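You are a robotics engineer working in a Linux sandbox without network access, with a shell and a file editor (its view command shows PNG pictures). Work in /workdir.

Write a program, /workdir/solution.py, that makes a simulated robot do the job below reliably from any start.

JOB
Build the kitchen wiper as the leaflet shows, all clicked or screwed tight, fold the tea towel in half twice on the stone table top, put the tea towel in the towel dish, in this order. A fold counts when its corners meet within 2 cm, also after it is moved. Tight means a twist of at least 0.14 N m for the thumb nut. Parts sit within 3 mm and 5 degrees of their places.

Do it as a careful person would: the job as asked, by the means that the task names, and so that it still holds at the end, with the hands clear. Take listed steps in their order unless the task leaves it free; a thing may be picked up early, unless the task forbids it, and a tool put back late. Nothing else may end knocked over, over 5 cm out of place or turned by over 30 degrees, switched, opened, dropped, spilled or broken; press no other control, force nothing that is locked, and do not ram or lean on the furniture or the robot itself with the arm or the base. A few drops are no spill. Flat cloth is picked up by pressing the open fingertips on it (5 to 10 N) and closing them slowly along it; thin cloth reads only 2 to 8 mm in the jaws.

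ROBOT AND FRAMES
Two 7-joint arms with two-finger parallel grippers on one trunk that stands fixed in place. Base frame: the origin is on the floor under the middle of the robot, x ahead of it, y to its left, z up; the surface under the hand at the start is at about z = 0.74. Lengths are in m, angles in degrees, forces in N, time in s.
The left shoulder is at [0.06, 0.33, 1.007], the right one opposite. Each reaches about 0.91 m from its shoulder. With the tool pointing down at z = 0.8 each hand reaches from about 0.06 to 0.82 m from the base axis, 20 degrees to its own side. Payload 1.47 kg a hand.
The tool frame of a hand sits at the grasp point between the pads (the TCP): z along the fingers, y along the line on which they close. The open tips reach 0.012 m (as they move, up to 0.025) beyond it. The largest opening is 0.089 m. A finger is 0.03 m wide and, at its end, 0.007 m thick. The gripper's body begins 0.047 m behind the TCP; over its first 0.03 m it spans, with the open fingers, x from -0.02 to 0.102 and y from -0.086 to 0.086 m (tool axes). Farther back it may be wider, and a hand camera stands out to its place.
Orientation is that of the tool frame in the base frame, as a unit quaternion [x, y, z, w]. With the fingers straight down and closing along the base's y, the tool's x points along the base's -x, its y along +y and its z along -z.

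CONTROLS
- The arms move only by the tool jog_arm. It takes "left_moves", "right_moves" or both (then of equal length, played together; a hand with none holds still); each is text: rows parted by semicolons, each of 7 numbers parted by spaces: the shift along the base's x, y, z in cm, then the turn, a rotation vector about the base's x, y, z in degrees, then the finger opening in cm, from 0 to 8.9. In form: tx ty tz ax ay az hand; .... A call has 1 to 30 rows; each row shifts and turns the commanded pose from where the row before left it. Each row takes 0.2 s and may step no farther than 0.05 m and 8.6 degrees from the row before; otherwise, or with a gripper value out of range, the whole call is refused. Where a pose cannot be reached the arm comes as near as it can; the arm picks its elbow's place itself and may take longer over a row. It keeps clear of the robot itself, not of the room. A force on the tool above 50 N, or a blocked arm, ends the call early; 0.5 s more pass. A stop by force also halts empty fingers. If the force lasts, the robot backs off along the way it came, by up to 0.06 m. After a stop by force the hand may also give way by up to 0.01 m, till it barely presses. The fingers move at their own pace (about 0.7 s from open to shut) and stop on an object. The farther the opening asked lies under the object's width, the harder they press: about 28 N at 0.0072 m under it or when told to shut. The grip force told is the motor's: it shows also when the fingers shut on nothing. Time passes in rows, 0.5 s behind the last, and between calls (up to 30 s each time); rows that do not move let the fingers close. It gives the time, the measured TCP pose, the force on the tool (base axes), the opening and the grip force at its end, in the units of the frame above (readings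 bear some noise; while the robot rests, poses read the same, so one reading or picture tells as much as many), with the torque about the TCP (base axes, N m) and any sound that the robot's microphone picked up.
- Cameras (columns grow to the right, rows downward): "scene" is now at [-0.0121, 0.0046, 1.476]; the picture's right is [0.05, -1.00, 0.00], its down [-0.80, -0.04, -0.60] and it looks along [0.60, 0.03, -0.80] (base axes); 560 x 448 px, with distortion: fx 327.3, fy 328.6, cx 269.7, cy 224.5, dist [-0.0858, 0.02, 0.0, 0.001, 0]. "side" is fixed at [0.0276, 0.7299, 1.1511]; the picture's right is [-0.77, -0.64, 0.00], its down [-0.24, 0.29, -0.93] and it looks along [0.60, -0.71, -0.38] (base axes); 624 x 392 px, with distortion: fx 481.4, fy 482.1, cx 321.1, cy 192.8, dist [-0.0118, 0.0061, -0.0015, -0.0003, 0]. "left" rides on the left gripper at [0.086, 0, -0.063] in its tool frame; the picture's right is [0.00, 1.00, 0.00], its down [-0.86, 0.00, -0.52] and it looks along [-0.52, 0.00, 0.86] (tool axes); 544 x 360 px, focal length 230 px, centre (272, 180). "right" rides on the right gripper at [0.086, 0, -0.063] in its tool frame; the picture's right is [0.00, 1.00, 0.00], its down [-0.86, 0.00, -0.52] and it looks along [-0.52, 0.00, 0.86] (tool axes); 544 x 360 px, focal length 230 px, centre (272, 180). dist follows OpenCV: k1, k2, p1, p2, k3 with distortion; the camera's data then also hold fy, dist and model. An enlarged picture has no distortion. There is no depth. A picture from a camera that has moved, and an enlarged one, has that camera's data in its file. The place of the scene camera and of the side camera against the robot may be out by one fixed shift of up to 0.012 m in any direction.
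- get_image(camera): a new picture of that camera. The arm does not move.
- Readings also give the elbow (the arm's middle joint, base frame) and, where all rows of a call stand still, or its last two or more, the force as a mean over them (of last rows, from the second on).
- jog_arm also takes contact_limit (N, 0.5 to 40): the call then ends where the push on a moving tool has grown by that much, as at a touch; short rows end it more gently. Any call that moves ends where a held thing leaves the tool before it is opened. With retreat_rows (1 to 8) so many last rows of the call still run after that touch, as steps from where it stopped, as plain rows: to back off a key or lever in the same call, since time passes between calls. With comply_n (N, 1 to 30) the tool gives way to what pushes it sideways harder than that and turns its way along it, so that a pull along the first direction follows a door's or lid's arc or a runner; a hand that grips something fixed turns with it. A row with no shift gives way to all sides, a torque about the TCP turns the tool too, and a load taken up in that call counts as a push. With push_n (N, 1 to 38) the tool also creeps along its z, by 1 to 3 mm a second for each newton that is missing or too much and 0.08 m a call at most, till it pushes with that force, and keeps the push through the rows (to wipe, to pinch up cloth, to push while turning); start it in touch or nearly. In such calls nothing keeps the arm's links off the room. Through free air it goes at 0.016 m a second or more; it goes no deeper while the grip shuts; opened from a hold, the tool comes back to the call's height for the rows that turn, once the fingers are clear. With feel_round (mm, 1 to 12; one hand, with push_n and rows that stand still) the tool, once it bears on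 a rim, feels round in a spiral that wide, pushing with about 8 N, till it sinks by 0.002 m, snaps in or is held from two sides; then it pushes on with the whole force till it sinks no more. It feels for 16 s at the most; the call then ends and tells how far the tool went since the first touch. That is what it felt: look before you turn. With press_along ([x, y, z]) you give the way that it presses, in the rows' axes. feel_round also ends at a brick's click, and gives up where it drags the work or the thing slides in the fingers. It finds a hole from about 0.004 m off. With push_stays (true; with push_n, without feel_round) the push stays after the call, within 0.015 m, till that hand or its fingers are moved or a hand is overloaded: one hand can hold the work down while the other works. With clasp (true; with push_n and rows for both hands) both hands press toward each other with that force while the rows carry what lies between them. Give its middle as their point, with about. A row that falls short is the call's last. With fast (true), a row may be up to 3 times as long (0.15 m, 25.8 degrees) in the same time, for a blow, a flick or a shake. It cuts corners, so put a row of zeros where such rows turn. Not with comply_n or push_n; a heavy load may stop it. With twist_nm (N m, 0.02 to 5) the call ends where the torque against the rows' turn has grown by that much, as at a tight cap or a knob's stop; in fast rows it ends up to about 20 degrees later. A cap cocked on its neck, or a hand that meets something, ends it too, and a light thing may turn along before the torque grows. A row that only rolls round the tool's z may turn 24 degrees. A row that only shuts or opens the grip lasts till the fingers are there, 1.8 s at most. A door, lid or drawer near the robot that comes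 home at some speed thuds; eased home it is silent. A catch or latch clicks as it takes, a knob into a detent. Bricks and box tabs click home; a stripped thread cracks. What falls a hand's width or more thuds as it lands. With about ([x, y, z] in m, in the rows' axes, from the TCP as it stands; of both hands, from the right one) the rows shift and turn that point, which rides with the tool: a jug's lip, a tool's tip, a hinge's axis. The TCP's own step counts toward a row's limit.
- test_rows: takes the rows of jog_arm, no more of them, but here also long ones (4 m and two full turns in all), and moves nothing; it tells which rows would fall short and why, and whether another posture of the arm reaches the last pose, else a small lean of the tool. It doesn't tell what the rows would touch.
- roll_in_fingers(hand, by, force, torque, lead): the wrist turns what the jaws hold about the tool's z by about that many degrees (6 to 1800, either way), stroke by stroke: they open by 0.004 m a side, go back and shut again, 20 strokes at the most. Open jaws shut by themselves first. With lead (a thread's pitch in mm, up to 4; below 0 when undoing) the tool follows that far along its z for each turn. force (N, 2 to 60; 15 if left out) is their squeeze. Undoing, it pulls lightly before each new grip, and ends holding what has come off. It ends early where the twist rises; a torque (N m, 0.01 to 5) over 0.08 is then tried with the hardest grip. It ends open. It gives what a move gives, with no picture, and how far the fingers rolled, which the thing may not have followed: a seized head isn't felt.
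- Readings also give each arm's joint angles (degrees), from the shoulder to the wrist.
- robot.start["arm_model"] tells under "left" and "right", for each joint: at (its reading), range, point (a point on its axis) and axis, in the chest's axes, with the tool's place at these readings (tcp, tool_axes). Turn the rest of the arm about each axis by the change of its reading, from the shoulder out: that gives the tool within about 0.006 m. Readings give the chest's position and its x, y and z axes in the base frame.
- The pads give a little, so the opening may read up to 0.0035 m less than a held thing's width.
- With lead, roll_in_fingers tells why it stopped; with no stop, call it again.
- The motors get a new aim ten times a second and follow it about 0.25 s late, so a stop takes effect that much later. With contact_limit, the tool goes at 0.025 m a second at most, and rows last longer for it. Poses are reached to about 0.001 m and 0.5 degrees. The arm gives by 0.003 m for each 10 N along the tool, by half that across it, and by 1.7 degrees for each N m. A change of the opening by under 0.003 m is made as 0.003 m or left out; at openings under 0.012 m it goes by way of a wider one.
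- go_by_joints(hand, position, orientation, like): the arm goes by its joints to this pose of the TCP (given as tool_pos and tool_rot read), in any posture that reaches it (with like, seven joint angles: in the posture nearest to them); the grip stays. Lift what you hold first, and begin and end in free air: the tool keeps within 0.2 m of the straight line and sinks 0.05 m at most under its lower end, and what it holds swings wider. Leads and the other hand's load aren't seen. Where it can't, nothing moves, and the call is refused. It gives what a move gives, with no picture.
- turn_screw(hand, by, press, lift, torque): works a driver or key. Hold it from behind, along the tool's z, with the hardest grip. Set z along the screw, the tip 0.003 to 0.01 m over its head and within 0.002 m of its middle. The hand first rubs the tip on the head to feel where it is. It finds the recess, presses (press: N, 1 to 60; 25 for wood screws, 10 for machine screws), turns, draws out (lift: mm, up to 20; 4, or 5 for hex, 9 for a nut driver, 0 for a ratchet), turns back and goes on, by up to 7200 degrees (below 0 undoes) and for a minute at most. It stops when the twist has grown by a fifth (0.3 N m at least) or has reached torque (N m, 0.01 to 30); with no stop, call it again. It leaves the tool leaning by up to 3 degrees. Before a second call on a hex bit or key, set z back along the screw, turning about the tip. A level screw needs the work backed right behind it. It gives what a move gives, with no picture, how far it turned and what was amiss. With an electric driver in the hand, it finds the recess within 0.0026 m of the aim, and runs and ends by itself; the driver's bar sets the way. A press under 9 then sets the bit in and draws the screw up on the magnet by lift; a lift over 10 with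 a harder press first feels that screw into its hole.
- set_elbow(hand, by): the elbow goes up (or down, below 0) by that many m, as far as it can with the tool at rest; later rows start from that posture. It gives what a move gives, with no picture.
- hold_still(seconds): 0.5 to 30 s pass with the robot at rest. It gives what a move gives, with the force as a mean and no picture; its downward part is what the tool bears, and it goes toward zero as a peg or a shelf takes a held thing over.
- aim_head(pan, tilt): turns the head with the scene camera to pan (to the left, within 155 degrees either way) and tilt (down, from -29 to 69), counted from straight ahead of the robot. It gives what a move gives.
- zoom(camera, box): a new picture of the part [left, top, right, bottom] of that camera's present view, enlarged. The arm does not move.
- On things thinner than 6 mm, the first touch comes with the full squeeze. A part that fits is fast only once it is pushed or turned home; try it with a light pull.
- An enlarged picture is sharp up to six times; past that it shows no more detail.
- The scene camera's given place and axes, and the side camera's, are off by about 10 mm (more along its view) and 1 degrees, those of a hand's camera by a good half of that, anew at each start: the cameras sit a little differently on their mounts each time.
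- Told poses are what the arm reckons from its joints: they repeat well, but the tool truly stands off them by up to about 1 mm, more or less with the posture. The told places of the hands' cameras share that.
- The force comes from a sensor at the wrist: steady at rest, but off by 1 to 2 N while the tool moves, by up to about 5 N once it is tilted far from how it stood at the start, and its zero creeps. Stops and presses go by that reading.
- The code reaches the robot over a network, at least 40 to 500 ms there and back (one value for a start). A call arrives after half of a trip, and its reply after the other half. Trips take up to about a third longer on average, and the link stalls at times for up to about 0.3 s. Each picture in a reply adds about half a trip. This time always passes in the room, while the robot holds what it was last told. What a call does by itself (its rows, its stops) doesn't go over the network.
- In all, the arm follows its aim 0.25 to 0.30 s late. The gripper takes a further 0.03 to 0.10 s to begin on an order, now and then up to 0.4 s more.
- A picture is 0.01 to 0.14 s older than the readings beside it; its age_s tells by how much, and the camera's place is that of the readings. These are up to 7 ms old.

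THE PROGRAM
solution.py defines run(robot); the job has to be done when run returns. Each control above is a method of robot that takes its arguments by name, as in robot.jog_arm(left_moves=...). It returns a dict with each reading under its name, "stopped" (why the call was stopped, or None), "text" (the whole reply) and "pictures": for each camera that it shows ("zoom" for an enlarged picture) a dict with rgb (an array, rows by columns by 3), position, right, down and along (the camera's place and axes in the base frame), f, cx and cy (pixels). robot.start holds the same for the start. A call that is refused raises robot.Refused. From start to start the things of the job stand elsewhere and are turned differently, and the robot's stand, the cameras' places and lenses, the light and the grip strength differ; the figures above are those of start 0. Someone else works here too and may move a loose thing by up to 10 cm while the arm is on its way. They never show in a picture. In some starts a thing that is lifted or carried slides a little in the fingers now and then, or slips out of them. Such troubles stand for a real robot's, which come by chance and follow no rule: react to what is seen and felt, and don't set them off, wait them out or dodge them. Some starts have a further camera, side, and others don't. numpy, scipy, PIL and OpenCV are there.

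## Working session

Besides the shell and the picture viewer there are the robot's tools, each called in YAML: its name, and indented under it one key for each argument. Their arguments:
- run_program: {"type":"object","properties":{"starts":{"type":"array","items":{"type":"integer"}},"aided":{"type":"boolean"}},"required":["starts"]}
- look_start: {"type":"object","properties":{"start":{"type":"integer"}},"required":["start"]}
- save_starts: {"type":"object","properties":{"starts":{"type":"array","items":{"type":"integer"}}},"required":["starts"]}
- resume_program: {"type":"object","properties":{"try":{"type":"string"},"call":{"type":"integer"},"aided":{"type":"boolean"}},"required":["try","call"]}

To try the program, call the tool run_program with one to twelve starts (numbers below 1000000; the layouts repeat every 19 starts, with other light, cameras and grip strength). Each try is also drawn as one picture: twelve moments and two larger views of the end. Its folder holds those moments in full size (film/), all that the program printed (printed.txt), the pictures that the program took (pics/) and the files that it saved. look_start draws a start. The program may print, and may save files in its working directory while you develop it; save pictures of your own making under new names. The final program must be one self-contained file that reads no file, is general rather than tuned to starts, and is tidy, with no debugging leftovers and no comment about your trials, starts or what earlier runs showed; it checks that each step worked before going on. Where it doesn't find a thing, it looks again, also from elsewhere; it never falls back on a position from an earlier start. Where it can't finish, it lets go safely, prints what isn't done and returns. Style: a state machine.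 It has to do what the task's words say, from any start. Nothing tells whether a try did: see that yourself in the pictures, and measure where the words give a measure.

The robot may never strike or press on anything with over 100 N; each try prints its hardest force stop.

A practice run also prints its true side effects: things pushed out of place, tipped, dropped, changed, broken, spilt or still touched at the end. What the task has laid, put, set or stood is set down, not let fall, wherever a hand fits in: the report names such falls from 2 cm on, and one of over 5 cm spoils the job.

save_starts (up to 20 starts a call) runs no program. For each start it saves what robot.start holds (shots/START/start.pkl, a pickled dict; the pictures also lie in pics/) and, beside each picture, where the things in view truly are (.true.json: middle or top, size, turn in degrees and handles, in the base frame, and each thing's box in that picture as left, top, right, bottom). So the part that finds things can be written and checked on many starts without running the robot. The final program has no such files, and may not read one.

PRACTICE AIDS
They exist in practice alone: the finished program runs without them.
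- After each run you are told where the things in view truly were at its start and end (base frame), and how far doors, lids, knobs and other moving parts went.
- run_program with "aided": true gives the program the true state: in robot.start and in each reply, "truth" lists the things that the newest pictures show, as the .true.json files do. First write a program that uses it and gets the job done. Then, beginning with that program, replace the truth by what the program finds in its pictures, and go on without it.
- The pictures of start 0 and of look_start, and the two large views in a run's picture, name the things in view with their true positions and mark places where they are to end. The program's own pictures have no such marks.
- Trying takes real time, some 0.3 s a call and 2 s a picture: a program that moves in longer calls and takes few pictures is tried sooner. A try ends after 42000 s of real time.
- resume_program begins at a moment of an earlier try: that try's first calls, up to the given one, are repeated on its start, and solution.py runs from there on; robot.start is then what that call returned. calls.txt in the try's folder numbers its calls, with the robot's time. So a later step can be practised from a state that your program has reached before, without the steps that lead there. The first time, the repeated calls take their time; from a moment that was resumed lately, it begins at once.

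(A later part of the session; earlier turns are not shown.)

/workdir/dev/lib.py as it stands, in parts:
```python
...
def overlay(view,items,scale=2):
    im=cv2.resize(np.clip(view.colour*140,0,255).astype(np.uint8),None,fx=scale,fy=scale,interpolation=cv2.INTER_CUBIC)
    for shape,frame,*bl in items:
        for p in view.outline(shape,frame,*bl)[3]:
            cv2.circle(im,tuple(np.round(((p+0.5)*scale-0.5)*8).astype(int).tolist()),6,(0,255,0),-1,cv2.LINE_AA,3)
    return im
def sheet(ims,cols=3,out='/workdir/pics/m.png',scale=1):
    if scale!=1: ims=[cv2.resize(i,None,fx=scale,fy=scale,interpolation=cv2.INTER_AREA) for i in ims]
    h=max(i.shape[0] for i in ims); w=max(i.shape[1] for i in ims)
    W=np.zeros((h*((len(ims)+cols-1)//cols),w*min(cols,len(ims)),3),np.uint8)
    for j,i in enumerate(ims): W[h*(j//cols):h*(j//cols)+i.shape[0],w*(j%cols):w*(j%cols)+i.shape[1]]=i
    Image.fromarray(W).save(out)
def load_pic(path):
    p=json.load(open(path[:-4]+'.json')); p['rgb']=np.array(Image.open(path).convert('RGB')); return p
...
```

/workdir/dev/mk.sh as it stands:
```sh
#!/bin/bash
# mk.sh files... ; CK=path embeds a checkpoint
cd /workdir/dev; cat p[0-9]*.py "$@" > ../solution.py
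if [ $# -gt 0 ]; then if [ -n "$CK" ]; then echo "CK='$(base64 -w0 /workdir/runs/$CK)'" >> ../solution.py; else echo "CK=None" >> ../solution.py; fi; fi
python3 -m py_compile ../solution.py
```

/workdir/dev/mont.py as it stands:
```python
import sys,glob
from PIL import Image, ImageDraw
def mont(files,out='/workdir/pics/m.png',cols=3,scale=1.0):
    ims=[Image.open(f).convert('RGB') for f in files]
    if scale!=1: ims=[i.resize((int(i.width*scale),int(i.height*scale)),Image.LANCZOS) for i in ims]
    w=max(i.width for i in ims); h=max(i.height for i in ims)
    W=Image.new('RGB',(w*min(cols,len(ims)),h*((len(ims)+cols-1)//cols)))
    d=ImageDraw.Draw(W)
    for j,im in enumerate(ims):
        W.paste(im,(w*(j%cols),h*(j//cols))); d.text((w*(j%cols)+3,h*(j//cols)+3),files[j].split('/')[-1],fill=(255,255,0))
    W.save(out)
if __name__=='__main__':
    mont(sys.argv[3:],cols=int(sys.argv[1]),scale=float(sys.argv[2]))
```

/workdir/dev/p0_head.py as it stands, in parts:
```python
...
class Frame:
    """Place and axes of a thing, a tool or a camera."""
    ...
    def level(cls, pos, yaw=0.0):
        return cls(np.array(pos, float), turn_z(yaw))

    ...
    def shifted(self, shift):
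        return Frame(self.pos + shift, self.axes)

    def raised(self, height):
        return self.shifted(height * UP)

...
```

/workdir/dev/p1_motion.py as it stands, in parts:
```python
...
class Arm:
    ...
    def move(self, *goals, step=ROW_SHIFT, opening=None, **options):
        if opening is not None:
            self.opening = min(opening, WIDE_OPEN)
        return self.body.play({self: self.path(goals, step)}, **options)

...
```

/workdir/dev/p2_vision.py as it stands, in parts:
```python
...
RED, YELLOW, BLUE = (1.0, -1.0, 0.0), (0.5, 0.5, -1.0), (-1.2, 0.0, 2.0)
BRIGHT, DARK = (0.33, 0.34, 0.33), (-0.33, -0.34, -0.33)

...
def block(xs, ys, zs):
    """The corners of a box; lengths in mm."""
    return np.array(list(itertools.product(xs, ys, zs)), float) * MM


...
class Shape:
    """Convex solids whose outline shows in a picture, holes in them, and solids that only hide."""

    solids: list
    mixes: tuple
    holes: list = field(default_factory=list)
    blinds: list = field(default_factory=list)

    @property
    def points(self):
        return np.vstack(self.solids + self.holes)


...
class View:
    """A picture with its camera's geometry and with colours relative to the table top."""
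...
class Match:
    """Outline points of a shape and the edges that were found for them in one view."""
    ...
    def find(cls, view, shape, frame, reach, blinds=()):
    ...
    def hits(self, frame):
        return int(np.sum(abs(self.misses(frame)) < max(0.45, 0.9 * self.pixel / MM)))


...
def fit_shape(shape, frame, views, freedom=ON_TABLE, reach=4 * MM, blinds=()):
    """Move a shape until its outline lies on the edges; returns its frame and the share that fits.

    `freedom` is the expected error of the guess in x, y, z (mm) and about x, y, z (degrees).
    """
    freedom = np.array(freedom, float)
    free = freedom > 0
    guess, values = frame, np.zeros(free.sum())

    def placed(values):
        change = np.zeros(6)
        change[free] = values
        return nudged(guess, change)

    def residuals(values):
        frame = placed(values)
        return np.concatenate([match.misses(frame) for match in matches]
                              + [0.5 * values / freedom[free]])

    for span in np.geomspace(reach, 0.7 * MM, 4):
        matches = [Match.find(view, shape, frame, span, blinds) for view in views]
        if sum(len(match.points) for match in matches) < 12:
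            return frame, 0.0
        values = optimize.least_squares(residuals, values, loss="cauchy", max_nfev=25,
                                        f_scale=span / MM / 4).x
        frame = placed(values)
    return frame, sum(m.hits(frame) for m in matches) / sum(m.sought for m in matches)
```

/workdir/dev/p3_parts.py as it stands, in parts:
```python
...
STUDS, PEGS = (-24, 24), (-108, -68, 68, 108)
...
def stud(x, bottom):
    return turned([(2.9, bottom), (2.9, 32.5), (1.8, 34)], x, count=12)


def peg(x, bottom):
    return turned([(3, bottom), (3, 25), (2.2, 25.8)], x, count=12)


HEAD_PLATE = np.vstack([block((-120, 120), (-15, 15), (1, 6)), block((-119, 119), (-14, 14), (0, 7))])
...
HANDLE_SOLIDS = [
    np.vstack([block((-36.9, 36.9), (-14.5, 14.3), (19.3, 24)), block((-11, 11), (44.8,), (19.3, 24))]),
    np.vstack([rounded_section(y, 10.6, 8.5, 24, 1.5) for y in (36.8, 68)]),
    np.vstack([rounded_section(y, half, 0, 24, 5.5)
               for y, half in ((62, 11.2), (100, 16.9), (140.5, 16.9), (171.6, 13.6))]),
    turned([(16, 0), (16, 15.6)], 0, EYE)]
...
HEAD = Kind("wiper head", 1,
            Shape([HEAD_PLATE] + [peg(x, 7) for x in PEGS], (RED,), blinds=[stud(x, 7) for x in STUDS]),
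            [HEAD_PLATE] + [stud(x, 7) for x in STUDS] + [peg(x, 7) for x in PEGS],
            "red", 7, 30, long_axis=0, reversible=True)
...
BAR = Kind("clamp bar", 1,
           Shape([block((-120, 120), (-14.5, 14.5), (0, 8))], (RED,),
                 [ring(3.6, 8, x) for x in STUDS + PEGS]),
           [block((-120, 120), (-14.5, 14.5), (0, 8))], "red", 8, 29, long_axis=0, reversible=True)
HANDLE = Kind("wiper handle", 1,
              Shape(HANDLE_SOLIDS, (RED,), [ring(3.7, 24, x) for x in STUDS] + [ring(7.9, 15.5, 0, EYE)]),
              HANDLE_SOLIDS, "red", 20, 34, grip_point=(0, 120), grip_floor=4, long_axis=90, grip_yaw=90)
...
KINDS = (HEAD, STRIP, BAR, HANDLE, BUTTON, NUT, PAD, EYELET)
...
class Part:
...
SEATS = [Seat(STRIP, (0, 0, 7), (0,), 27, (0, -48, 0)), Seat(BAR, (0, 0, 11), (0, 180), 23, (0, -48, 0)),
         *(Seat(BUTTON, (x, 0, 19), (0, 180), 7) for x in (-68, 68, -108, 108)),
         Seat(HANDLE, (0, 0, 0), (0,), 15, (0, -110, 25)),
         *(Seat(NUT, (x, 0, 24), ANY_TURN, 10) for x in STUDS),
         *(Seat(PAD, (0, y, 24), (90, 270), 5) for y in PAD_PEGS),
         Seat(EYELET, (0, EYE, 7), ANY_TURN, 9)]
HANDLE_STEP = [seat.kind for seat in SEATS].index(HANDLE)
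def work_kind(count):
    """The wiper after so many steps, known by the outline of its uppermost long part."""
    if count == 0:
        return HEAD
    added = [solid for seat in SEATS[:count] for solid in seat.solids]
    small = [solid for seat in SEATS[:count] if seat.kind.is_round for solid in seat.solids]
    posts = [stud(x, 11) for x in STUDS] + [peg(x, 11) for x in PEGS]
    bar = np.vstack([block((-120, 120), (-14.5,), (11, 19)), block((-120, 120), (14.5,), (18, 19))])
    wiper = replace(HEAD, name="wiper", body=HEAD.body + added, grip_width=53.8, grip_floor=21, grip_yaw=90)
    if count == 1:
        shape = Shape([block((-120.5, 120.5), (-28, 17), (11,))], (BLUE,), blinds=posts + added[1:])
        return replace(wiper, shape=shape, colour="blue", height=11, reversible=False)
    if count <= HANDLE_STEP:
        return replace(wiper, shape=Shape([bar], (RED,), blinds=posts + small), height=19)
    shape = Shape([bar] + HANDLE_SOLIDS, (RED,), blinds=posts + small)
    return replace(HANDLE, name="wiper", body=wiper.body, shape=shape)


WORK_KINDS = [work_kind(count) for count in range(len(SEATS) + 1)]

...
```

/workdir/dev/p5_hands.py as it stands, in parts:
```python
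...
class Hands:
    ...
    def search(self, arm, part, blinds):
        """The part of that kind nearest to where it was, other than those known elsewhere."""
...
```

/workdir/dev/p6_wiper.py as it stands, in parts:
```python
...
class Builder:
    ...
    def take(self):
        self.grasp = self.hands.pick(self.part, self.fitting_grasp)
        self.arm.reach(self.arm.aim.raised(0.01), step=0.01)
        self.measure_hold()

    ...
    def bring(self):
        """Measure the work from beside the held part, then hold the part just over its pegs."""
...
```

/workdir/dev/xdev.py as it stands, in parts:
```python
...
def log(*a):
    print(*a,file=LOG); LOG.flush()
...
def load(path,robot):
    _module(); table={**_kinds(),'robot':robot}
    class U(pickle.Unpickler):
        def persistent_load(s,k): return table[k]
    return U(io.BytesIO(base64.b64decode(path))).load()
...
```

View /workdir/pics/m.png

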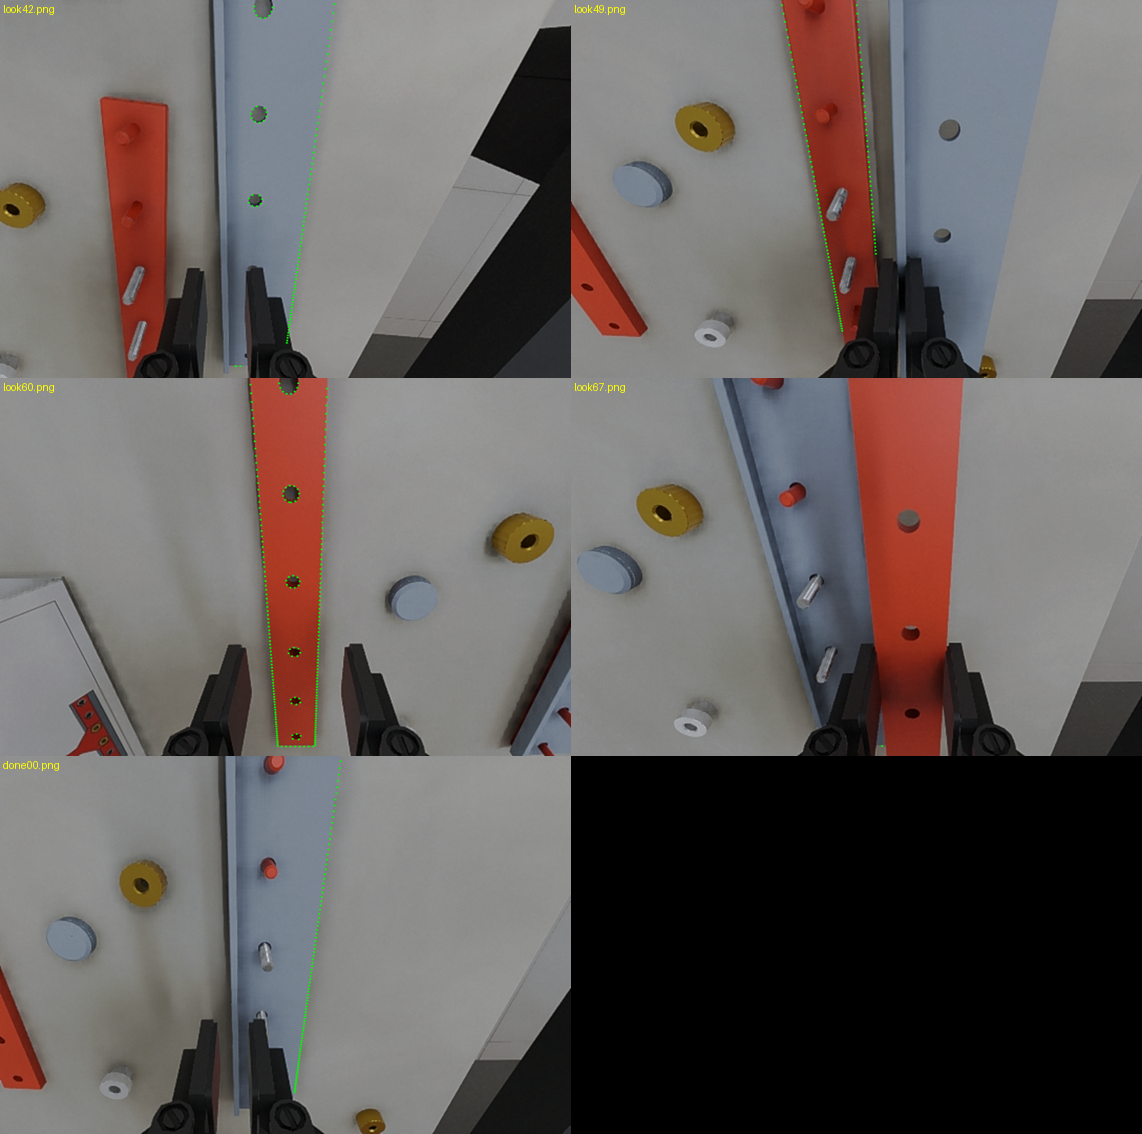

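```bash
cd /workdir/dev; ls ../runs/013_start16/pics | tail -12; python3 - <<'E'
import re
s=open('p2_vision.py').read()
s=s.replace('''    """Convex solids whose outline shows in a picture, holes in them, and solids that only hide."""

    solids: list
    mixes: tuple
    holes: list = field(default_factory=list)
    blinds: list = field(default_factory=list)
''','''    """Convex solids whose outline shows in a picture, holes in them, and solids that only hide.

    `details` are shapes of another colour on it; they help to place it but need not be seen.
    """

    solids: list
    mixes: tuple
    holes: list = field(default_factory=list)
    blinds: list = field(default_factory=list)
    details: list = field(default_factory=list)
''')
s=s.replace('''        matches = [Match.find(view, shape, frame, span, blinds) for view in views]
        if sum(len(match.points) for match in matches) < 12:
            return frame, 0.0
''','''        outlines = [Match.find(view, shape, frame, span, blinds) for view in views]
        if sum(len(match.points) for match in outlines) < 12:
            return frame, 0.0
        matches = outlines + [Match.find(view, detail, frame, span, blinds)
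                              for view in views for detail in shape.details]
''')
s=s.replace("sum(m.hits(frame) for m in matches) / sum(m.sought for m in matches)","sum(m.hits(frame) for m in outlines) / sum(m.sought for m in outlines)")
open('p2_vision.py','w').write(s)
E
cat > t_d.py <<'E'
from lib import *
import glob
R='/workdir/runs/013_start16/pics/'
print(sorted(glob.glob(R+'*.png'))[-14:])
E
python3 t_d.py; cat ../runs/013_start16/calls.txt | tail -15 | cut -c1-150
```

```text
076_zoom.json
076_zoom.png
082_zoom.json
082_zoom.png
085_zoom.json
085_zoom.png
086_zoom.json
086_zoom.png
087_zoom.json
087_zoom.png
088_zoom.json
088_zoom.png
['/workdir/runs/013_start16/pics/050_zoom.png', '/workdir/runs/013_start16/pics/054_zoom.png', '/workdir/runs/013_start16/pics/060_zoom.png', '/workdir/runs/013_start16/pics/063_zoom.png', '/workdir/runs/013_start16/pics/065_zoom.png', '/workdir/runs/013_start16/pics/074_zoom.png', '/workdir/runs/013_start16/pics/076_zoom.png', '/workdir/runs/013_start16/pics/082_zoom.png', '/workdir/runs/013_start16/pics/085_zoom.png', '/workdir/runs/013_start16/pics/086_zoom.png', '/workdir/runs/013_start16/pics/087_zoom.png', '/workdir/runs/013_start16/pics/088_zoom.png']
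56 113.4 s jog_arm
57 114.6 s jog_arm
58 114.8 s zoom
59 117.6 s jog_arm
60 117.9 s zoom
61 119.1 s jog_arm
62 121.5 s jog_arm
63 123.4 s jog_arm
64 124.6 s jog_arm
65 124.9 s zoom
66 129.9 s jog_arm
67 130.1 s zoom
68 130.6 s zoom
69 131.0 s zoom
70 131.4 s zoom
```

```bash
cd /workdir/dev; cat >> lib.py <<'E'
def load_ck(path):
    table={**{'k%d'%i:k for i,k in enumerate(KINDS)},**{'w%d'%i:k for i,k in enumerate(WORK_KINDS) if i},**{'s%d'%i:k for i,k in enumerate(SEATS)},'robot':None}
    class U(pickle.Unpickler):
        def persistent_load(s,k): return table[k]
        def find_class(s,m,n): return globals()[n] if n in globals() and not m.startswith(('numpy','scipy','builtins','copyreg')) else super().find_class(m,n)
    return U(open('/workdir/runs/'+path,'rb')).load()
def draw(*a): pass
E
python3 - <<'E'
s=open('/workdir/dev/p3_parts.py').read()
s=s.replace('''            Shape([HEAD_PLATE] + [peg(x, 7) for x in PEGS], (RED,), blinds=[stud(x, 7) for x in STUDS]),
''','''            Shape([HEAD_PLATE] + [peg(x, 7) for x in PEGS], (RED,), blinds=[stud(x, 7) for x in STUDS],
                  details=[Shape([stud(x, 7) for x in STUDS], (STEEL,))]),
''')
s=s.replace('''    if count == 1:
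        shape = Shape([block((-120.5, 120.5), (-28, 17), (11,))], (BLUE,), blinds=posts + added[1:])
        return replace(wiper, shape=shape, colour="blue", height=11, reversible=False)
    if count <= HANDLE_STEP:
        return replace(wiper, shape=Shape([bar], (RED,), blinds=posts + small), height=19)
    shape = Shape([bar] + HANDLE_SOLIDS, (RED,), blinds=posts + small)
    return replace(HANDLE, name="wiper", body=wiper.body, shape=shape)
''','''    if count == 1:
        shape = Shape([block((-120.5, 120.5), (-28, 17), (11,)), added[1]], (BLUE,), blinds=posts,
                      details=[Shape([peg(x, 11) for x in PEGS], (RED,))])
        return replace(wiper, shape=shape, colour="blue", height=11, reversible=False)
    if count <= HANDLE_STEP:
        details = [Shape([stud(x, 19) for x in STUDS], (STEEL,)), Shape(small, (DARK,))][:1 + bool(small)]
        return replace(wiper, shape=Shape([bar], (RED,), blinds=posts + small, details=details), height=19)
    shape = Shape([bar] + HANDLE_SOLIDS, (RED,), blinds=posts + small, details=[Shape(small[:4], (DARK,))])
    return replace(HANDLE, name="wiper", body=wiper.body, shape=shape)
''')
open('/workdir/dev/p3_parts.py','w').write(s)
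s=open('/workdir/dev/p2_vision.py').read()
s=s.replace('''BRIGHT, DARK = (0.33, 0.34, 0.33), (-0.33, -0.34, -0.33)''','''BRIGHT, DARK, STEEL = (0.33, 0.34, 0.33), (-0.33, -0.34, -0.33), (-1.0, 1.0, 0.0)''')
open('/workdir/dev/p2_vision.py','w').write(s)
E
cat > t_d.py <<'E'
from lib import *
b,bench,H,B=load_ck('013_start16/ck0058.pkl')
eye=H.eyes[b.left]; R='/workdir/runs/013_start16/pics/'
ims=[]
for n,k,op in(('060',0,0.004),('065',1,0.013),('085',1,0.029)):
    f=glob.glob(R+'*_zoom.png'); f.sort()
print([x[-12:] for x in f[-13:]])
for n,k,op in(('054',0,0.004),('065',1,0.013),('085',1,0.029)):
    v=View(load_pic(R+n+'_zoom.png'),eye.error,op); kind=WORK_KINDS[k]
    bl=[]
    if n=='085': bl=Part(BAR,Frame.level(v.tool.pos-[0,0,0.0268],90.2)).solids
    for d in ((0,0,0),(0.001,0.002,0),(0,-0.002,0)):
        fr,m=fit_shape(kind.shape,bench.work.frame.shifted(d),[v],blinds=bl)
        print(n,(fr.pos-bench.work.frame.pos)*1000,round(fr.yaw-bench.work.frame.yaw,2),round(m,2))
    ims.append(overlay(v,[(s,fr,bl) for s in [kind.shape]+kind.shape.details]))
sheet(ims,2,scale=0.7)
print(bench.work.frame)
E
python3 t_d.py
```

```text
['050_zoom.png', '054_zoom.png', '060_zoom.png', '063_zoom.png', '065_zoom.png', '074_zoom.png', '076_zoom.png', '082_zoom.png', '085_zoom.png', '086_zoom.png', '087_zoom.png', '088_zoom.png']
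054 [0.4769 1.0804 0.    ] -0.18 0.75
054 [0.4785 1.0905 0.    ] -0.18 0.75
054 [0.4822 1.0924 0.    ] -0.19 0.74
065 [-0.163  -1.1968  0.    ] 0.02 0.45
065 [-0.1618  0.9252  0.    ] 0.02 0.43
065 [-0.1653 -3.1858  0.    ] 0.03 0.45
085 [-0.6654  0.2824  0.    ] 0.28 1.0
085 [-0.6586  0.2874  0.    ] 0.26 1.0
085 [-0.6682  0.2604  0.    ] 0.26 1.0
Frame(pos=array([0.4496, 0.1334, 0.74  ]), axes=array([[ 0.0001,  1.    ,  0.    ],
       [-1.    ,  0.0001,  0.    ],
       [ 0.    ,  0.    ,  1.    ]]))
```

View /workdir/pics/m.png

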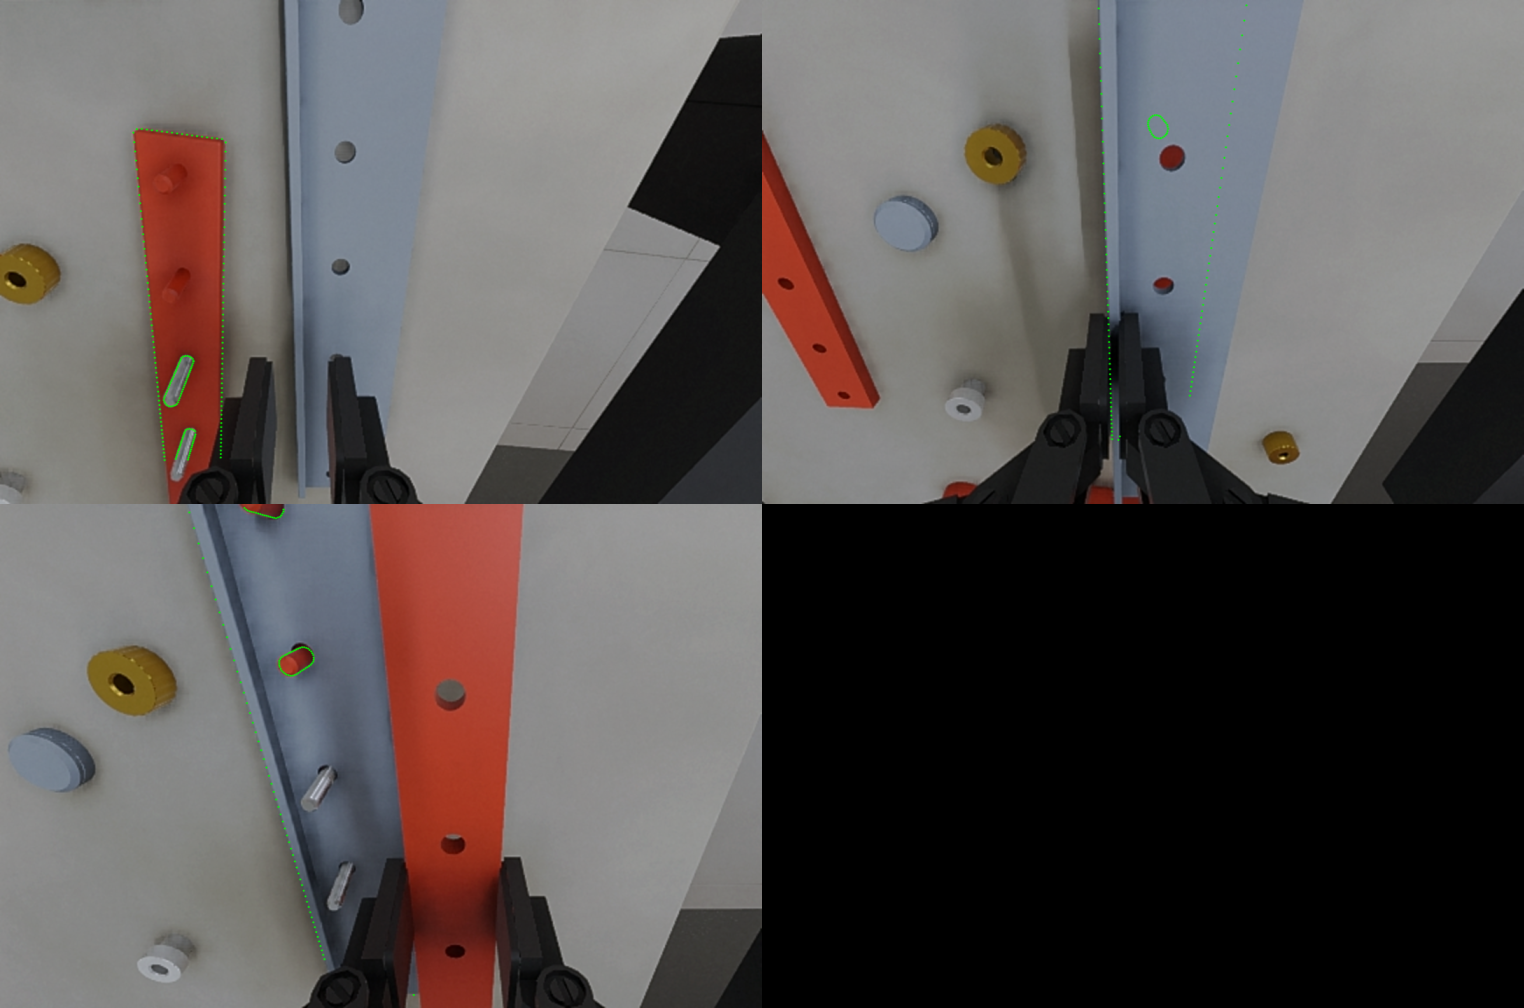

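```bash
cd /workdir/dev; CK=013_start16/ck0058.pkl ./mk.sh xdev.py x6.py
```

```text
(no output)
```

resume_program:
  try: "013_start16"
  call: 58
  aided: true

```text
start 16: the program crashed; ended at 152 s after 23 calls; force stops 0; side effects: none; picture: runs/014_start16/film.png
truly, at the start (base frame, m): wiper head middle [0.45, 0.135, 0.757], turned -90.0 degrees; rubber strip middle [0.38, 0.081, 0.746], turned -83.0 degrees; clamp bar middle [0.63, 0.113, 0.744], turned -94.0 degrees; wiper handle middle [0.503, 0.353, 0.754], turned -90.0 degrees; black button middle [0.355, 0.54, 0.745], turned -107.0 degrees; black button middle [0.357, 0.403, 0.745], turned 57.0 degrees; black button middle [0.556, 0.456, 0.745], turned 22.0 degrees; black button middle [0.388, 0.476, 0.745], turned 69.0 degrees; thumb nut middle [0.349, 0.28, 0.746], turned 142.0 degrees; thumb nut middle [0.514, 0.075, 0.746], turned 85.0 degrees; grip pad middle [0.621, -0.039, 0.745], turned 74.0 degrees; grip pad middle [0.562, 0.107, 0.745], turned 92.0 degrees; hanging eyelet middle [0.559, 0.222, 0.749], turned 80.0 degrees; tea towel middle [0.545, -0.135, 0.755], its own corners [[0.497, -0.034, 0.741], [0.465, -0.105, 0.741], [0.609, -0.286, 0.741], [0.666, -0.107, 0.741]], 41% lying open; stone table top top [0.64, 0.0, 0.74], turned -90.0 degrees; towel dish top [0.495, -0.45, 0.744], turned -111.0 degrees
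truly, at the end (base frame, m): wiper head middle [0.449, 0.134, 0.757], turned -89.0 degrees; rubber strip middle [0.445, 0.134, 0.753], turned -89.0 degrees; clamp bar middle [0.45, 0.135, 0.755], turned -89.0 degrees; wiper handle middle [0.503, 0.353, 0.754], turned -90.0 degrees; black button middle [0.355, 0.54, 0.745], turned -107.0 degrees; black button middle [0.322, 0.321, 0.745], turned 36.0 degrees; black button middle [0.556, 0.456, 0.745], turned 22.0 degrees; black button middle [0.388, 0.476, 0.745], turned 69.0 degrees; thumb nut middle [0.349, 0.28, 0.746], turned 142.0 degrees; thumb nut middle [0.514, 0.075, 0.746], turned 85.0 degrees; grip pad middle [0.621, -0.039, 0.745], turned 74.0 degrees; grip pad middle [0.562, 0.107, 0.745], turned 92.0 degrees; hanging eyelet middle [0.559, 0.222, 0.749], turned 80.0 degrees; tea towel middle [0.545, -0.135, 0.755], its own corners [[0.497, -0.034, 0.741], [0.465, -0.105, 0.741], [0.609, -0.286, 0.741], [0.666, -0.107, 0.741]], 41% lying open; stone table top top [0.64, 0.0, 0.74], turned -90.0 degrees; towel dish top [0.495, -0.45, 0.744], turned -111.0 degrees
Traceback (most recent call last):
  File "solution.py", line 1618, in run
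    B.take(); B.bring(); left=B.insert(); k=B.seat.kind
    ~~~~~~^^
  File "solution.py", line 1435, in take
    self.grasp = self.hands.pick(self.part, self.fitting_grasp)
                 ~~~~~~~~~~~~~~~^^^^^^^^^^^^^^^^^^^^^^^^^^^^^^^
  File "solution.py", line 1214, in pick
    raise Lost(f"the fingers missed the {part.kind.name}")
<run_path>.Lost: the fingers missed the black button
```

```bash
cd /workdir; cat runs/014_start16/log.txt | cut -c1-200 | tail -40; cd dev; python3 mont.py 3 0.6 ../runs/014_start16/look*.png ../runs/014_start16/hold*.png ../runs/014_start16/done*.png
```

```text
CHECKPOINT 58 
STEP 1 clamp bar
59 t117.6 jog_ l 9  [0.628  0.1119 0.8122] y85.9 l0.2 F [ 0.  -0.2  0.2] Tz 0.02 g 0.042 0.1 
60 zoom left [32, 0, 487, 301]
61 t119.1 jog_ l 1  [0.6278 0.1132 0.8034] y85.9 l0.3 F [-0.2 -0.1  0.2] Tz 0.01 g 0.042 0.1 
62 t121.5 jog_ l 8 {'contact_limit': 5} [0.6275 0.1127 0.7662] y85.9 l0.2 F [-0.5 -0.1  0.1] Tz 0.01 g 0.042 0.1 
63 t123.4 jog_ l 1  [0.6274 0.1127 0.7665] y85.9 l0.3 F [-0.5 -0.1  0.2] Tz 0.01 g 0.0288 27.4 
64 t124.6 jog_ l 2  [0.6277 0.1129 0.7768] y85.9 l0.2 F [-0.5 -0.2 -0.6] Tz 0.01 g 0.0288 28.0 
65 zoom left [0, 0, 528, 349]
  hold clamp bar 0.99 [-0.0042  0.0474  0.0565] [ 0.02    0.3257 -0.0279]
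66 t129.9 jog_ l 20  [0.3998 0.134  0.8136] y89.8 l0.3 F [-0.5 -0.1 -0.5] Tz 0.0 g 0.0288 27.4 
67 zoom left [0, 0, 466, 308]
  work 0.89 [-0.7695  0.3614  0.    ] 0.39
68 t132.9 jog_ l 9  [0.4472 0.1346 0.8136] y90.2 l0.3 F [-0.2 -0.1 -0.5] Tz 0.0 g 0.0288 27.8 
69 zoom left [0, 0, 526, 348]
  hold clamp bar 0.88 [ 0.1057 -0.3337 -0.1991] [0.0263 0.1492 0.0179]
70 t134.4 jog_ l 1  [0.4465 0.1344 0.8118] y90.2 l0.3 F [-0.5 -0.2 -0.6] Tz 0.01 g 0.0288 27.9 
71 t135.6 jog_ l 2  [0.4464 0.1345 0.8043] y90.2 l0.3 F [-0.5  0.  -0.5] Tz 0.01 g 0.0288 27.9 
72 t136.6 jog_ l 1  [0.4494 0.1341 0.8047] y90.7 l0.3 F [-0.5  0.  -0.4] Tz 0.01 g 0.0288 27.6 
  off [ 0.8229  0.1296 27.349 ] [-0.1505 -0.0498  0.3414]
73 t140.3 jog_ l 14 {'contact_limit': 5} [0.4494 0.1343 0.7827] y90.6 l0.5 F [-0.5  0.1  0.7] Tz 0.01 g 0.0288 27.7 stopped in row 14 (left hand): TOUCH
  left 5.348968600241589 [0.8229 0.3296 5.349 ]
74 t141.7 jog_ l 1  [0.4495 0.1343 0.7827] y90.6 l0.8 F [-0.5  0.1  0.2] Tz 0.01 g 0.0351 0.0 
75 t142.9 jog_ l 2  [0.4486 0.1338 0.8333] y90.6 l0.8 F [-0.6  0.3  0.2] Tz 0.01 g 0.0351 0.1 
76 zoom left [43, 0, 486, 293]
  truth [([0.45, 0.135, 0.755], -89.0, 0), ([0.449, 0.134, 0.757], -89.0, 0)]
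CHECKPOINT 76 
STEP 2 black button
77 t146.6 jog_ l 9  [0.3558 0.4029 0.811 ] y130.1 l0.6 F [-0.3 -0.1  0.3] Tz 0.0 g 0.0291 0.0 
78 zoom left [220, 157, 316, 221]
79 t148.1 jog_ l 1  [0.3561 0.4029 0.8029] y129.9 l0.6 F [-0.2  0.1 -0.1] Tz 0.01 g 0.0291 0.1 
80 t150.6 jog_ l 8 {'contact_limit': 5} [0.3566 0.4025 0.7663] y129.9 l0.6 F [-0.3 -0.1  0. ] Tz 0.01 g 0.0291 0.1 
81 t151.8 jog_ l 1  [0.3566 0.4026 0.7664] y129.9 l0.6 F [-0.4 -0.1  0. ] Tz 0.01 g 0.0081 0.1 
```

View /workdir/pics/m.png

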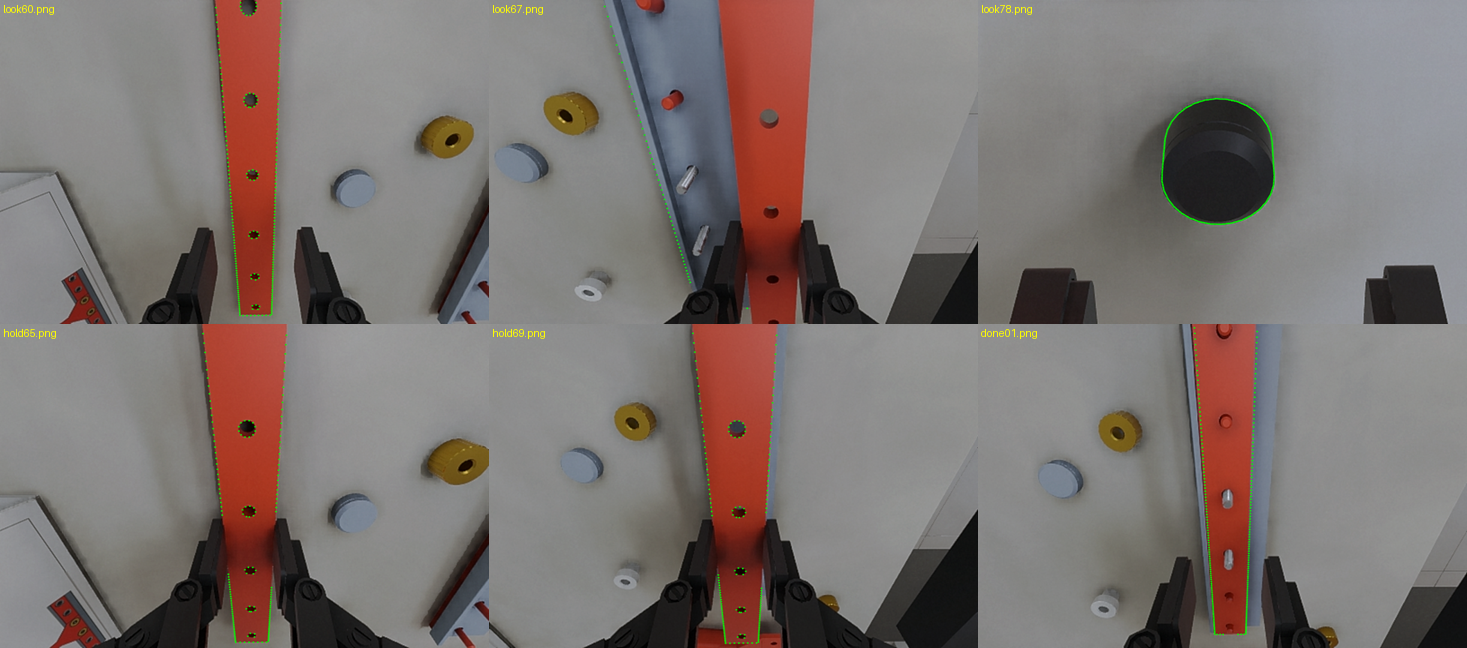

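```bash
cd /workdir/dev; python3 - <<'E'
s=open('x6.py').read()
s=s.replace("        B.take(); B.bring();","""        try: B.take()
        except Lost as e:
            log('LOST',e); arm.move(arm.aim.raised(0.16),opening=0.089); B.part.frame=H.search(arm,B.part,bench.blinds).frame; B.take()
        B.bring();""")
open('x6.py','w').write(s)
E
CK=014_start16/ck0076.pkl ./mk.sh xdev.py x6.py
```

```text
(no output)
```

resume_program:
  try: "014_start16"
  call: 76
  aided: true

```text
start 16: the program crashed; ended at 269 s after 85 calls; force stops 0; side effects: wiper button1 is still touched; picture: runs/015_start16/film.png
truly, at the start (base frame, m): wiper head middle [0.45, 0.135, 0.757], turned -90.0 degrees; rubber strip middle [0.38, 0.081, 0.746], turned -83.0 degrees; clamp bar middle [0.63, 0.113, 0.744], turned -94.0 degrees; wiper handle middle [0.503, 0.353, 0.754], turned -90.0 degrees; black button middle [0.355, 0.54, 0.745], turned -107.0 degrees; black button middle [0.357, 0.403, 0.745], turned 57.0 degrees; black button middle [0.556, 0.456, 0.745], turned 22.0 degrees; black button middle [0.388, 0.476, 0.745], turned 69.0 degrees; thumb nut middle [0.349, 0.28, 0.746], turned 142.0 degrees; thumb nut middle [0.514, 0.075, 0.746], turned 85.0 degrees; grip pad middle [0.621, -0.039, 0.745], turned 74.0 degrees; grip pad middle [0.562, 0.107, 0.745], turned 92.0 degrees; hanging eyelet middle [0.559, 0.222, 0.749], turned 80.0 degrees; tea towel middle [0.545, -0.135, 0.755], its own corners [[0.497, -0.034, 0.741], [0.465, -0.105, 0.741], [0.609, -0.286, 0.741], [0.666, -0.107, 0.741]], 41% lying open; stone table top top [0.64, 0.0, 0.74], turned -90.0 degrees; towel dish top [0.495, -0.45, 0.744], turned -111.0 degrees
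truly, at the end (base frame, m): wiper head middle [0.458, 0.13, 0.757], turned -90.0 degrees; rubber strip middle [0.454, 0.129, 0.753], turned -90.0 degrees; clamp bar middle [0.459, 0.13, 0.755], turned -90.0 degrees; wiper handle middle [0.503, 0.353, 0.754], turned -90.0 degrees; black button middle [0.457, 0.023, 0.784], turned 171.0 degrees; black button middle [0.458, 0.198, 0.765], turned 16.0 degrees; black button middle [0.458, 0.062, 0.766], turned -23.0 degrees; black button middle [0.459, 0.238, 0.766], turned 25.0 degrees; thumb nut middle [0.349, 0.28, 0.746], turned 142.0 degrees; thumb nut middle [0.514, 0.075, 0.746], turned 85.0 degrees; grip pad middle [0.621, -0.039, 0.745], turned 74.0 degrees; grip pad middle [0.562, 0.107, 0.745], turned 92.0 degrees; hanging eyelet middle [0.559, 0.222, 0.749], turned 80.0 degrees; tea towel middle [0.545, -0.135, 0.755], its own corners [[0.497, -0.034, 0.741], [0.465, -0.105, 0.741], [0.609, -0.286, 0.741], [0.666, -0.107, 0.741]], 41% lying open; stone table top top [0.64, 0.0, 0.74], turned -90.0 degrees; towel dish top [0.495, -0.45, 0.744], turned -111.0 degrees
Traceback (most recent call last):
  File "solution.py", line 1621, in run
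    B.bring(); left=B.insert(); k=B.seat.kind
    ~~~~~~~^^
  File "solution.py", line 1456, in bring
    hands.look_at(arm, work, Part(self.part.kind, arm.pose @ grasp.held).solids)
    ~~~~~~~~~~~~~^^^^^^^^^^^^^^^^^^^^^^^^^^^^^^^^^^^^^^^^^^^^^^^^^^^^^^^^^^^^^^^
  File "solution.py", line 1177, in look_at
    found = self.search(arm, part, blinds)
  File "solution.py", line 1189, in search
    raise Lost(f"the {part.kind.name} is no longer where it was")
<run_path>.Lost: the wiper is no longer where it was
```

```bash
cd /workdir; grep -v zoom runs/015_start16/log.txt | cut -c1-220 | sed -n 6,200p; cd dev; python3 mont.py 4 0.45 $(ls -tr ../runs/015_start16/{look,hold,done}*.png)
```

```text
81 t151.8 jog_ l 1  [0.3569 0.4028 0.7658] y130.2 l0.4 F [-0.5 -0.2  0.1] Tz 0.01 g 0.0081 0.0 
LOST the fingers missed the black button
82 t153.5 jog_ l 4  [0.3564 0.4028 0.9263] y130.2 l0.4 F [-0.6 -0.3  0.3] Tz 0.01 g 0.0885 0.0 
86 t156.8 jog_ l 5  [0.3215 0.3199 0.8115] y110.2 l0.5 F [-0.5  0.2  0.1] Tz 0.01 g 0.0285 0.0 
88 t158.4 jog_ l 1  [0.3222 0.3199 0.8026] y110.2 l0.4 F [-0.5  0.   0.2] Tz 0.01 g 0.0285 0.1 
89 t160.8 jog_ l 8 {'contact_limit': 5} [0.3229 0.32   0.7663] y110.2 l0.4 F [-0.3  0.  -0.2] Tz 0.01 g 0.0285 0.1 
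90 t162.0 jog_ l 1  [0.3218 0.32   0.7665] y110.2 l0.4 F [-0.3  0.1  0. ] Tz 0.01 g 0.0156 21.8 
91 t163.2 jog_ l 2  [0.3221 0.3198 0.7764] y110.2 l0.4 F [-0.5  0.   0. ] Tz 0.01 g 0.0156 18.0 
  hold black button 1.0 [-0.1211  0.1676 -0.2327] [-0.0459  0.0323  0.0312]
93 t167.5 jog_ l 15  [0.4484 0.2008 0.8048] y90.5 l0.4 F [-0.6  0.1 -0.1] Tz 0.01 g 0.0156 22.4 
  work 1.0 [ 0.5211 -0.2852  0.    ] 0.11
  hold black button 0.97 [ 0.2699 -0.0253  0.3048] [-0.0441  0.0538  0.0279]
96 t169.4 jog_ l 1  [0.4485 0.2005 0.8033] y90.5 l0.4 F [-0.6  0.2  0. ] Tz 0.01 g 0.0156 21.7 
97 t170.7 jog_ l 2  [0.4485 0.2005 0.7966] y90.5 l0.4 F [-0.3  0.2  0. ] Tz 0.02 g 0.0156 21.6 
98 t171.7 jog_ l 1  [0.4492 0.2016 0.7956] y90.4 l0.1 F [-0.3  0.   0.1] Tz 0.01 g 0.0156 21.7 
  off [ 0.3287  0.3732 10.0322] [-0.0055  0.0088 -0.1568]
99 t173.6 jog_ l 6 {'contact_limit': 5} [0.4491 0.2016 0.7903] y90.4 l0.1 F [-0.6  0.4  0.2] Tz 0.02 g 0.0156 22.1 stopped in row 6 (left hand): TOUCH
  left 4.732151012116993 [0.2287 0.3732 4.7322]
100 t175.1 jog_ l 3 {'push_n': 10} [0.4498 0.2013 0.7854] y90.4 l0.3 F [-5.1  2.4 12.7] Tz 0.01 g 0.0156 21.7 heard: snap
  depth -0.1678489878830236
101 t176.5 jog_ l 3 {'push_n': 20} [0.4504 0.201  0.7845] y90.4 l0.3 F [-6.6  2.8 18.8] Tz 0.0 g 0.0156 21.4 
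  depth -1.0678489878830355
102 t177.9 jog_ l 3 {'push_n': 30} [0.451  0.2008 0.7839] y90.2 l0.2 F [-9.9  3.4 30.5] Tz -0.07 g 0.0156 22.0 
  depth -1.6678489878829694
103 t179.3 jog_ l 3 {'push_n': 38} [0.4518 0.2004 0.7839] y90.3 l0.2 F [-12.4   5.1  37.7] Tz -0.2 g 0.0156 21.3 
  depth -1.6678489878829694
104 t181.4 jog_ l 1  [0.4517 0.2004 0.7843] y90.3 l0.3 F [-0.6  0.2  0. ] Tz 0.01 g 0.0228 0.1 
105 t182.8 jog_ l 2  [0.449  0.2017 0.8165] y90.6 l0.5 F [-0.3  0.4 -0.1] Tz 0.01 g 0.0228 0.0 
  truth [([0.452, 0.201, 0.765], 16.0, 0), ([0.452, 0.133, 0.757], -90.0, 0)]
CHECKPOINT 106 
STEP 3 black button
107 t186.9 jog_ l 11  [0.558  0.4562 0.8109] y140.0 l0.1 F [-0.3  0.3  0.5] Tz 0.01 g 0.0288 0.1 
109 t188.4 jog_ l 1  [0.5557 0.4551 0.8025] y139.9 l0.2 F [-0.3  0.1  0.1] Tz 0.01 g 0.0288 0.0 
110 t190.8 jog_ l 8 {'contact_limit': 5} [0.5562 0.4551 0.7657] y140.0 l0.1 F [-0.3  0.1  0.1] Tz 0.01 g 0.0288 0.1 
111 t192.2 jog_ l 1  [0.5561 0.4551 0.7658] y140.0 l0.1 F [-0.3  0.1  0.2] Tz 0.02 g 0.0156 19.6 
112 t193.5 jog_ l 2  [0.556  0.4549 0.7758] y140.0 l0.2 F [-0.4  0.2  0.1] Tz 0.01 g 0.0156 19.6 
  hold black button 1.0 [ 0.2781  0.0972 -0.0687] [-0.143  -0.0537  0.0365]
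114 t200.3 jog_ l 28  [0.4506 0.0647 0.8038] y90.6 l0.1 F [-0.3  0.1  0. ] Tz 0.01 g 0.0156 19.7 
  work 0.77 [ 3.0574 -0.9761  0.    ] -0.47
  hold black button 1.0 [0.0661 0.0006 0.2126] [-0.1222  0.0515  0.0343]
117 t202.2 jog_ l 1  [0.4531 0.0633 0.8017] y90.2 l0.1 F [-0.5  0.1  0.2] Tz 0.01 g 0.0156 20.4 
118 t203.4 jog_ l 2  [0.4531 0.0634 0.7948] y90.2 l0.1 F [-0.3  0.1  0.3] Tz 0.01 g 0.0156 19.5 
119 t204.4 jog_ l 1  [0.4529 0.0648 0.795 ] y90.2 l0.4 F [-0.3  0.3  0.5] Tz 0.01 g 0.0156 20.1 
  off [ 0.4613  0.2363 10.0564] [-0.0789 -0.1402  0.0581]
120 t206.2 jog_ l 6 {'contact_limit': 5} [0.4527 0.0649 0.7898] y90.2 l0.4 F [-0.5  0.1  0.4] Tz 0.01 g 0.0156 20.4 stopped in row 5 (left hand): TOUCH
  left 4.8563683111606535 [0.2613 0.3363 4.8564]
121 t207.6 jog_ l 3 {'push_n': 10} [0.4539 0.0642 0.786 ] y90.2 l0.6 F [-4.3  3.  12.4] Tz 0.02 g 0.0156 20.0 
  depth 1.056368311160738
122 t209.0 jog_ l 3 {'push_n': 20} [0.4543 0.0636 0.7842] y90.2 l0.8 F [-5.2  3.1 16.8] Tz 0.02 g 0.0156 20.0 
  depth -0.7436316888392858
123 t210.4 jog_ l 3 {'push_n': 30} [0.4547 0.063  0.7841] y90.2 l0.7 F [-8.4  5.5 29.3] Tz 0.06 g 0.0156 19.8 
  depth -0.8436316888392748
124 t211.8 jog_ l 3 {'push_n': 38} [0.4557 0.0624 0.7838] y90.3 l0.5 F [-10.9   7.3  37.3] Tz 0.08 g 0.0156 20.8 
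  depth -1.1436316888392417
125 t214.0 jog_ l 1  [0.4566 0.0621 0.7842] y90.2 l0.4 F [-0.3  0.1  0.3] Tz 0.01 g 0.0228 0.1 
126 t215.2 jog_ l 2  [0.4526 0.0651 0.814 ] y90.2 l0.4 F [-0.5  0.4  0.4] Tz 0.01 g 0.0228 0.1 
  truth [([0.455, 0.199, 0.765], 17.0, 0), ([0.456, 0.063, 0.766], -23.0, 0), ([0.456, 0.131, 0.757], -89.0, 0)]
CHECKPOINT 127 
STEP 4 black button
128 t219.7 jog_ l 14  [0.3886 0.4775 0.8113] y129.9 l0.1 F [-0.4  0.   0.2] Tz 0.01 g 0.0288 0.0 
130 t221.3 jog_ l 1  [0.3892 0.4747 0.8031] y129.9 l0.1 F [-0.6  0.2  0.2] Tz 0.02 g 0.0288 0.0 
131 t223.7 jog_ l 8 {'contact_limit': 5} [0.3894 0.4753 0.7665] y129.9 l0.1 F [-0.4  0.   0. ] Tz 0.01 g 0.0288 0.0 
132 t224.9 jog_ l 1  [0.3891 0.4752 0.7663] y129.9 l0.1 F [-0.4  0.   0.1] Tz 0.01 g 0.0156 20.2 
133 t226.1 jog_ l 2  [0.3891 0.4751 0.7761] y129.9 l0.1 F [-0.4  0.1  0.1] Tz 0.01 g 0.0156 20.5 
  hold black button 0.98 [ 0.1351  0.068  -0.3302] [-0.0467  0.001   0.0336]
135 t231.4 jog_ l 20  [0.4524 0.2385 0.8046] y89.8 l0.2 F [-0.5  0.1  0.2] Tz 0.01 g 0.0156 20.0 
  work 1.0 [ 3.3878 -2.2762  0.    ] 0.49
  hold black button 1.0 [ 0.0215 -0.1789  0.4755] [-0.0998  0.0338  0.0408]
138 t233.3 jog_ l 1  [0.4547 0.2362 0.8032] y90.3 l0.4 F [-0.3  0.2  0.1] Tz 0.01 g 0.0156 20.1 
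139 t234.5 jog_ l 2  [0.4544 0.2365 0.7958] y90.3 l0.4 F [-0.2  0.3  0.2] Tz 0.01 g 0.0156 20.4 
140 t235.5 jog_ l 1  [0.4547 0.2374 0.7958] y90.3 l0.2 F [-0.3  0.1  0.2] Tz 0.02 g 0.0156 20.0 
  off [ 0.0482  0.0923 10.3534] [-0.0367  0.3083 -0.2751]
141 t237.8 jog_ l 6 {'contact_limit': 5} [0.4551 0.2371 0.7868] y90.3 l0.2 F [-0.2  0.4  0.7] Tz 0.01 g 0.0156 21.0 stopped in row 6 (left hand): TOUCH
  left 1.3534423021009943 [ 0.4482 -0.2077  1.3534]
142 t239.3 jog_ l 3 {'push_n': 10} [0.456  0.2373 0.7864] y90.4 l0.1 F [-4.5  1.6 11.6] Tz 0.02 g 0.0156 20.3 
  depth 0.9534423021009264
143 t240.7 jog_ l 3 {'push_n': 20} [0.4566 0.2371 0.7846] y90.4 l0.1 F [-5.6  1.8 16.8] Tz 0.03 g 0.0156 20.8 
  depth -0.8465576978990974
144 t242.1 jog_ l 3 {'push_n': 30} [0.4573 0.2366 0.7838] y90.3 l0.1 F [-8.8  3.7 30. ] Tz -0.05 g 0.0156 19.9 
  depth -1.6465576978990093
145 t243.5 jog_ l 3 {'push_n': 38} [0.4584 0.2364 0.7836] y90.2 l0.2 F [-10.8   3.1  38.1] Tz -0.06 g 0.0156 20.2 
  depth -1.8465576978990983
146 t245.7 jog_ l 1  [0.4588 0.2363 0.784 ] y90.2 l0.3 F [-0.3  0.3  0.2] Tz 0.01 g 0.0228 0.1 
147 t246.9 jog_ l 2  [0.4543 0.2375 0.8157] y90.6 l0.2 F [-0.3  0.3 -0.2] Tz 0.01 g 0.0228 0.1 
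  truth [([0.458, 0.198, 0.765], 16.0, 0), ([0.458, 0.062, 0.766], -23.0, 0), ([0.459, 0.238, 0.766], 25.0, 0), ([0.458, 0.13, 0.757], -90.0, 0)]
CHECKPOINT 148 
STEP 5 black button
149 t251.3 jog_ l 14  [0.3541 0.5395 0.8113] y170.1 l0.5 F [0.  0.6 0.1] Tz 0.02 g 0.0288 0.0 
151 t252.8 jog_ l 1  [0.3543 0.5388 0.803 ] y170.0 l0.5 F [-0.1  0.2  0.3] Tz 0.01 g 0.0288 0.0 
152 t255.2 jog_ l 8 {'contact_limit': 5} [0.3545 0.5391 0.7662] y170.0 l0.5 F [-0.3  0.2  0. ] Tz 0.02 g 0.0288 0.0 
153 t256.6 jog_ l 1  [0.3544 0.5391 0.7663] y170.0 l0.5 F [-0.2  0.   0.1] Tz 0.02 g 0.0159 21.0 
154 t257.8 jog_ l 2  [0.3544 0.5389 0.7766] y170.0 l0.5 F [-0.2  0.   0.1] Tz 0.01 g 0.0159 20.7 
  hold black button 0.98 [ 0.3238  0.1732 -0.3052] [0.0554 0.0469 0.0055]
156 t265.1 jog_ l 30  [0.4575 0.0227 0.8035] y90.7 l0.6 F [-0.3  0.5 -0.1] Tz 0.02 g 0.0156 20.8 
157 t266.7 jog_ l 4  [0.457  0.0232 0.8045] y90.8 l0.6 F [-0.2  0.2  0. ] Tz 0.01 g 0.0156 21.2 
```

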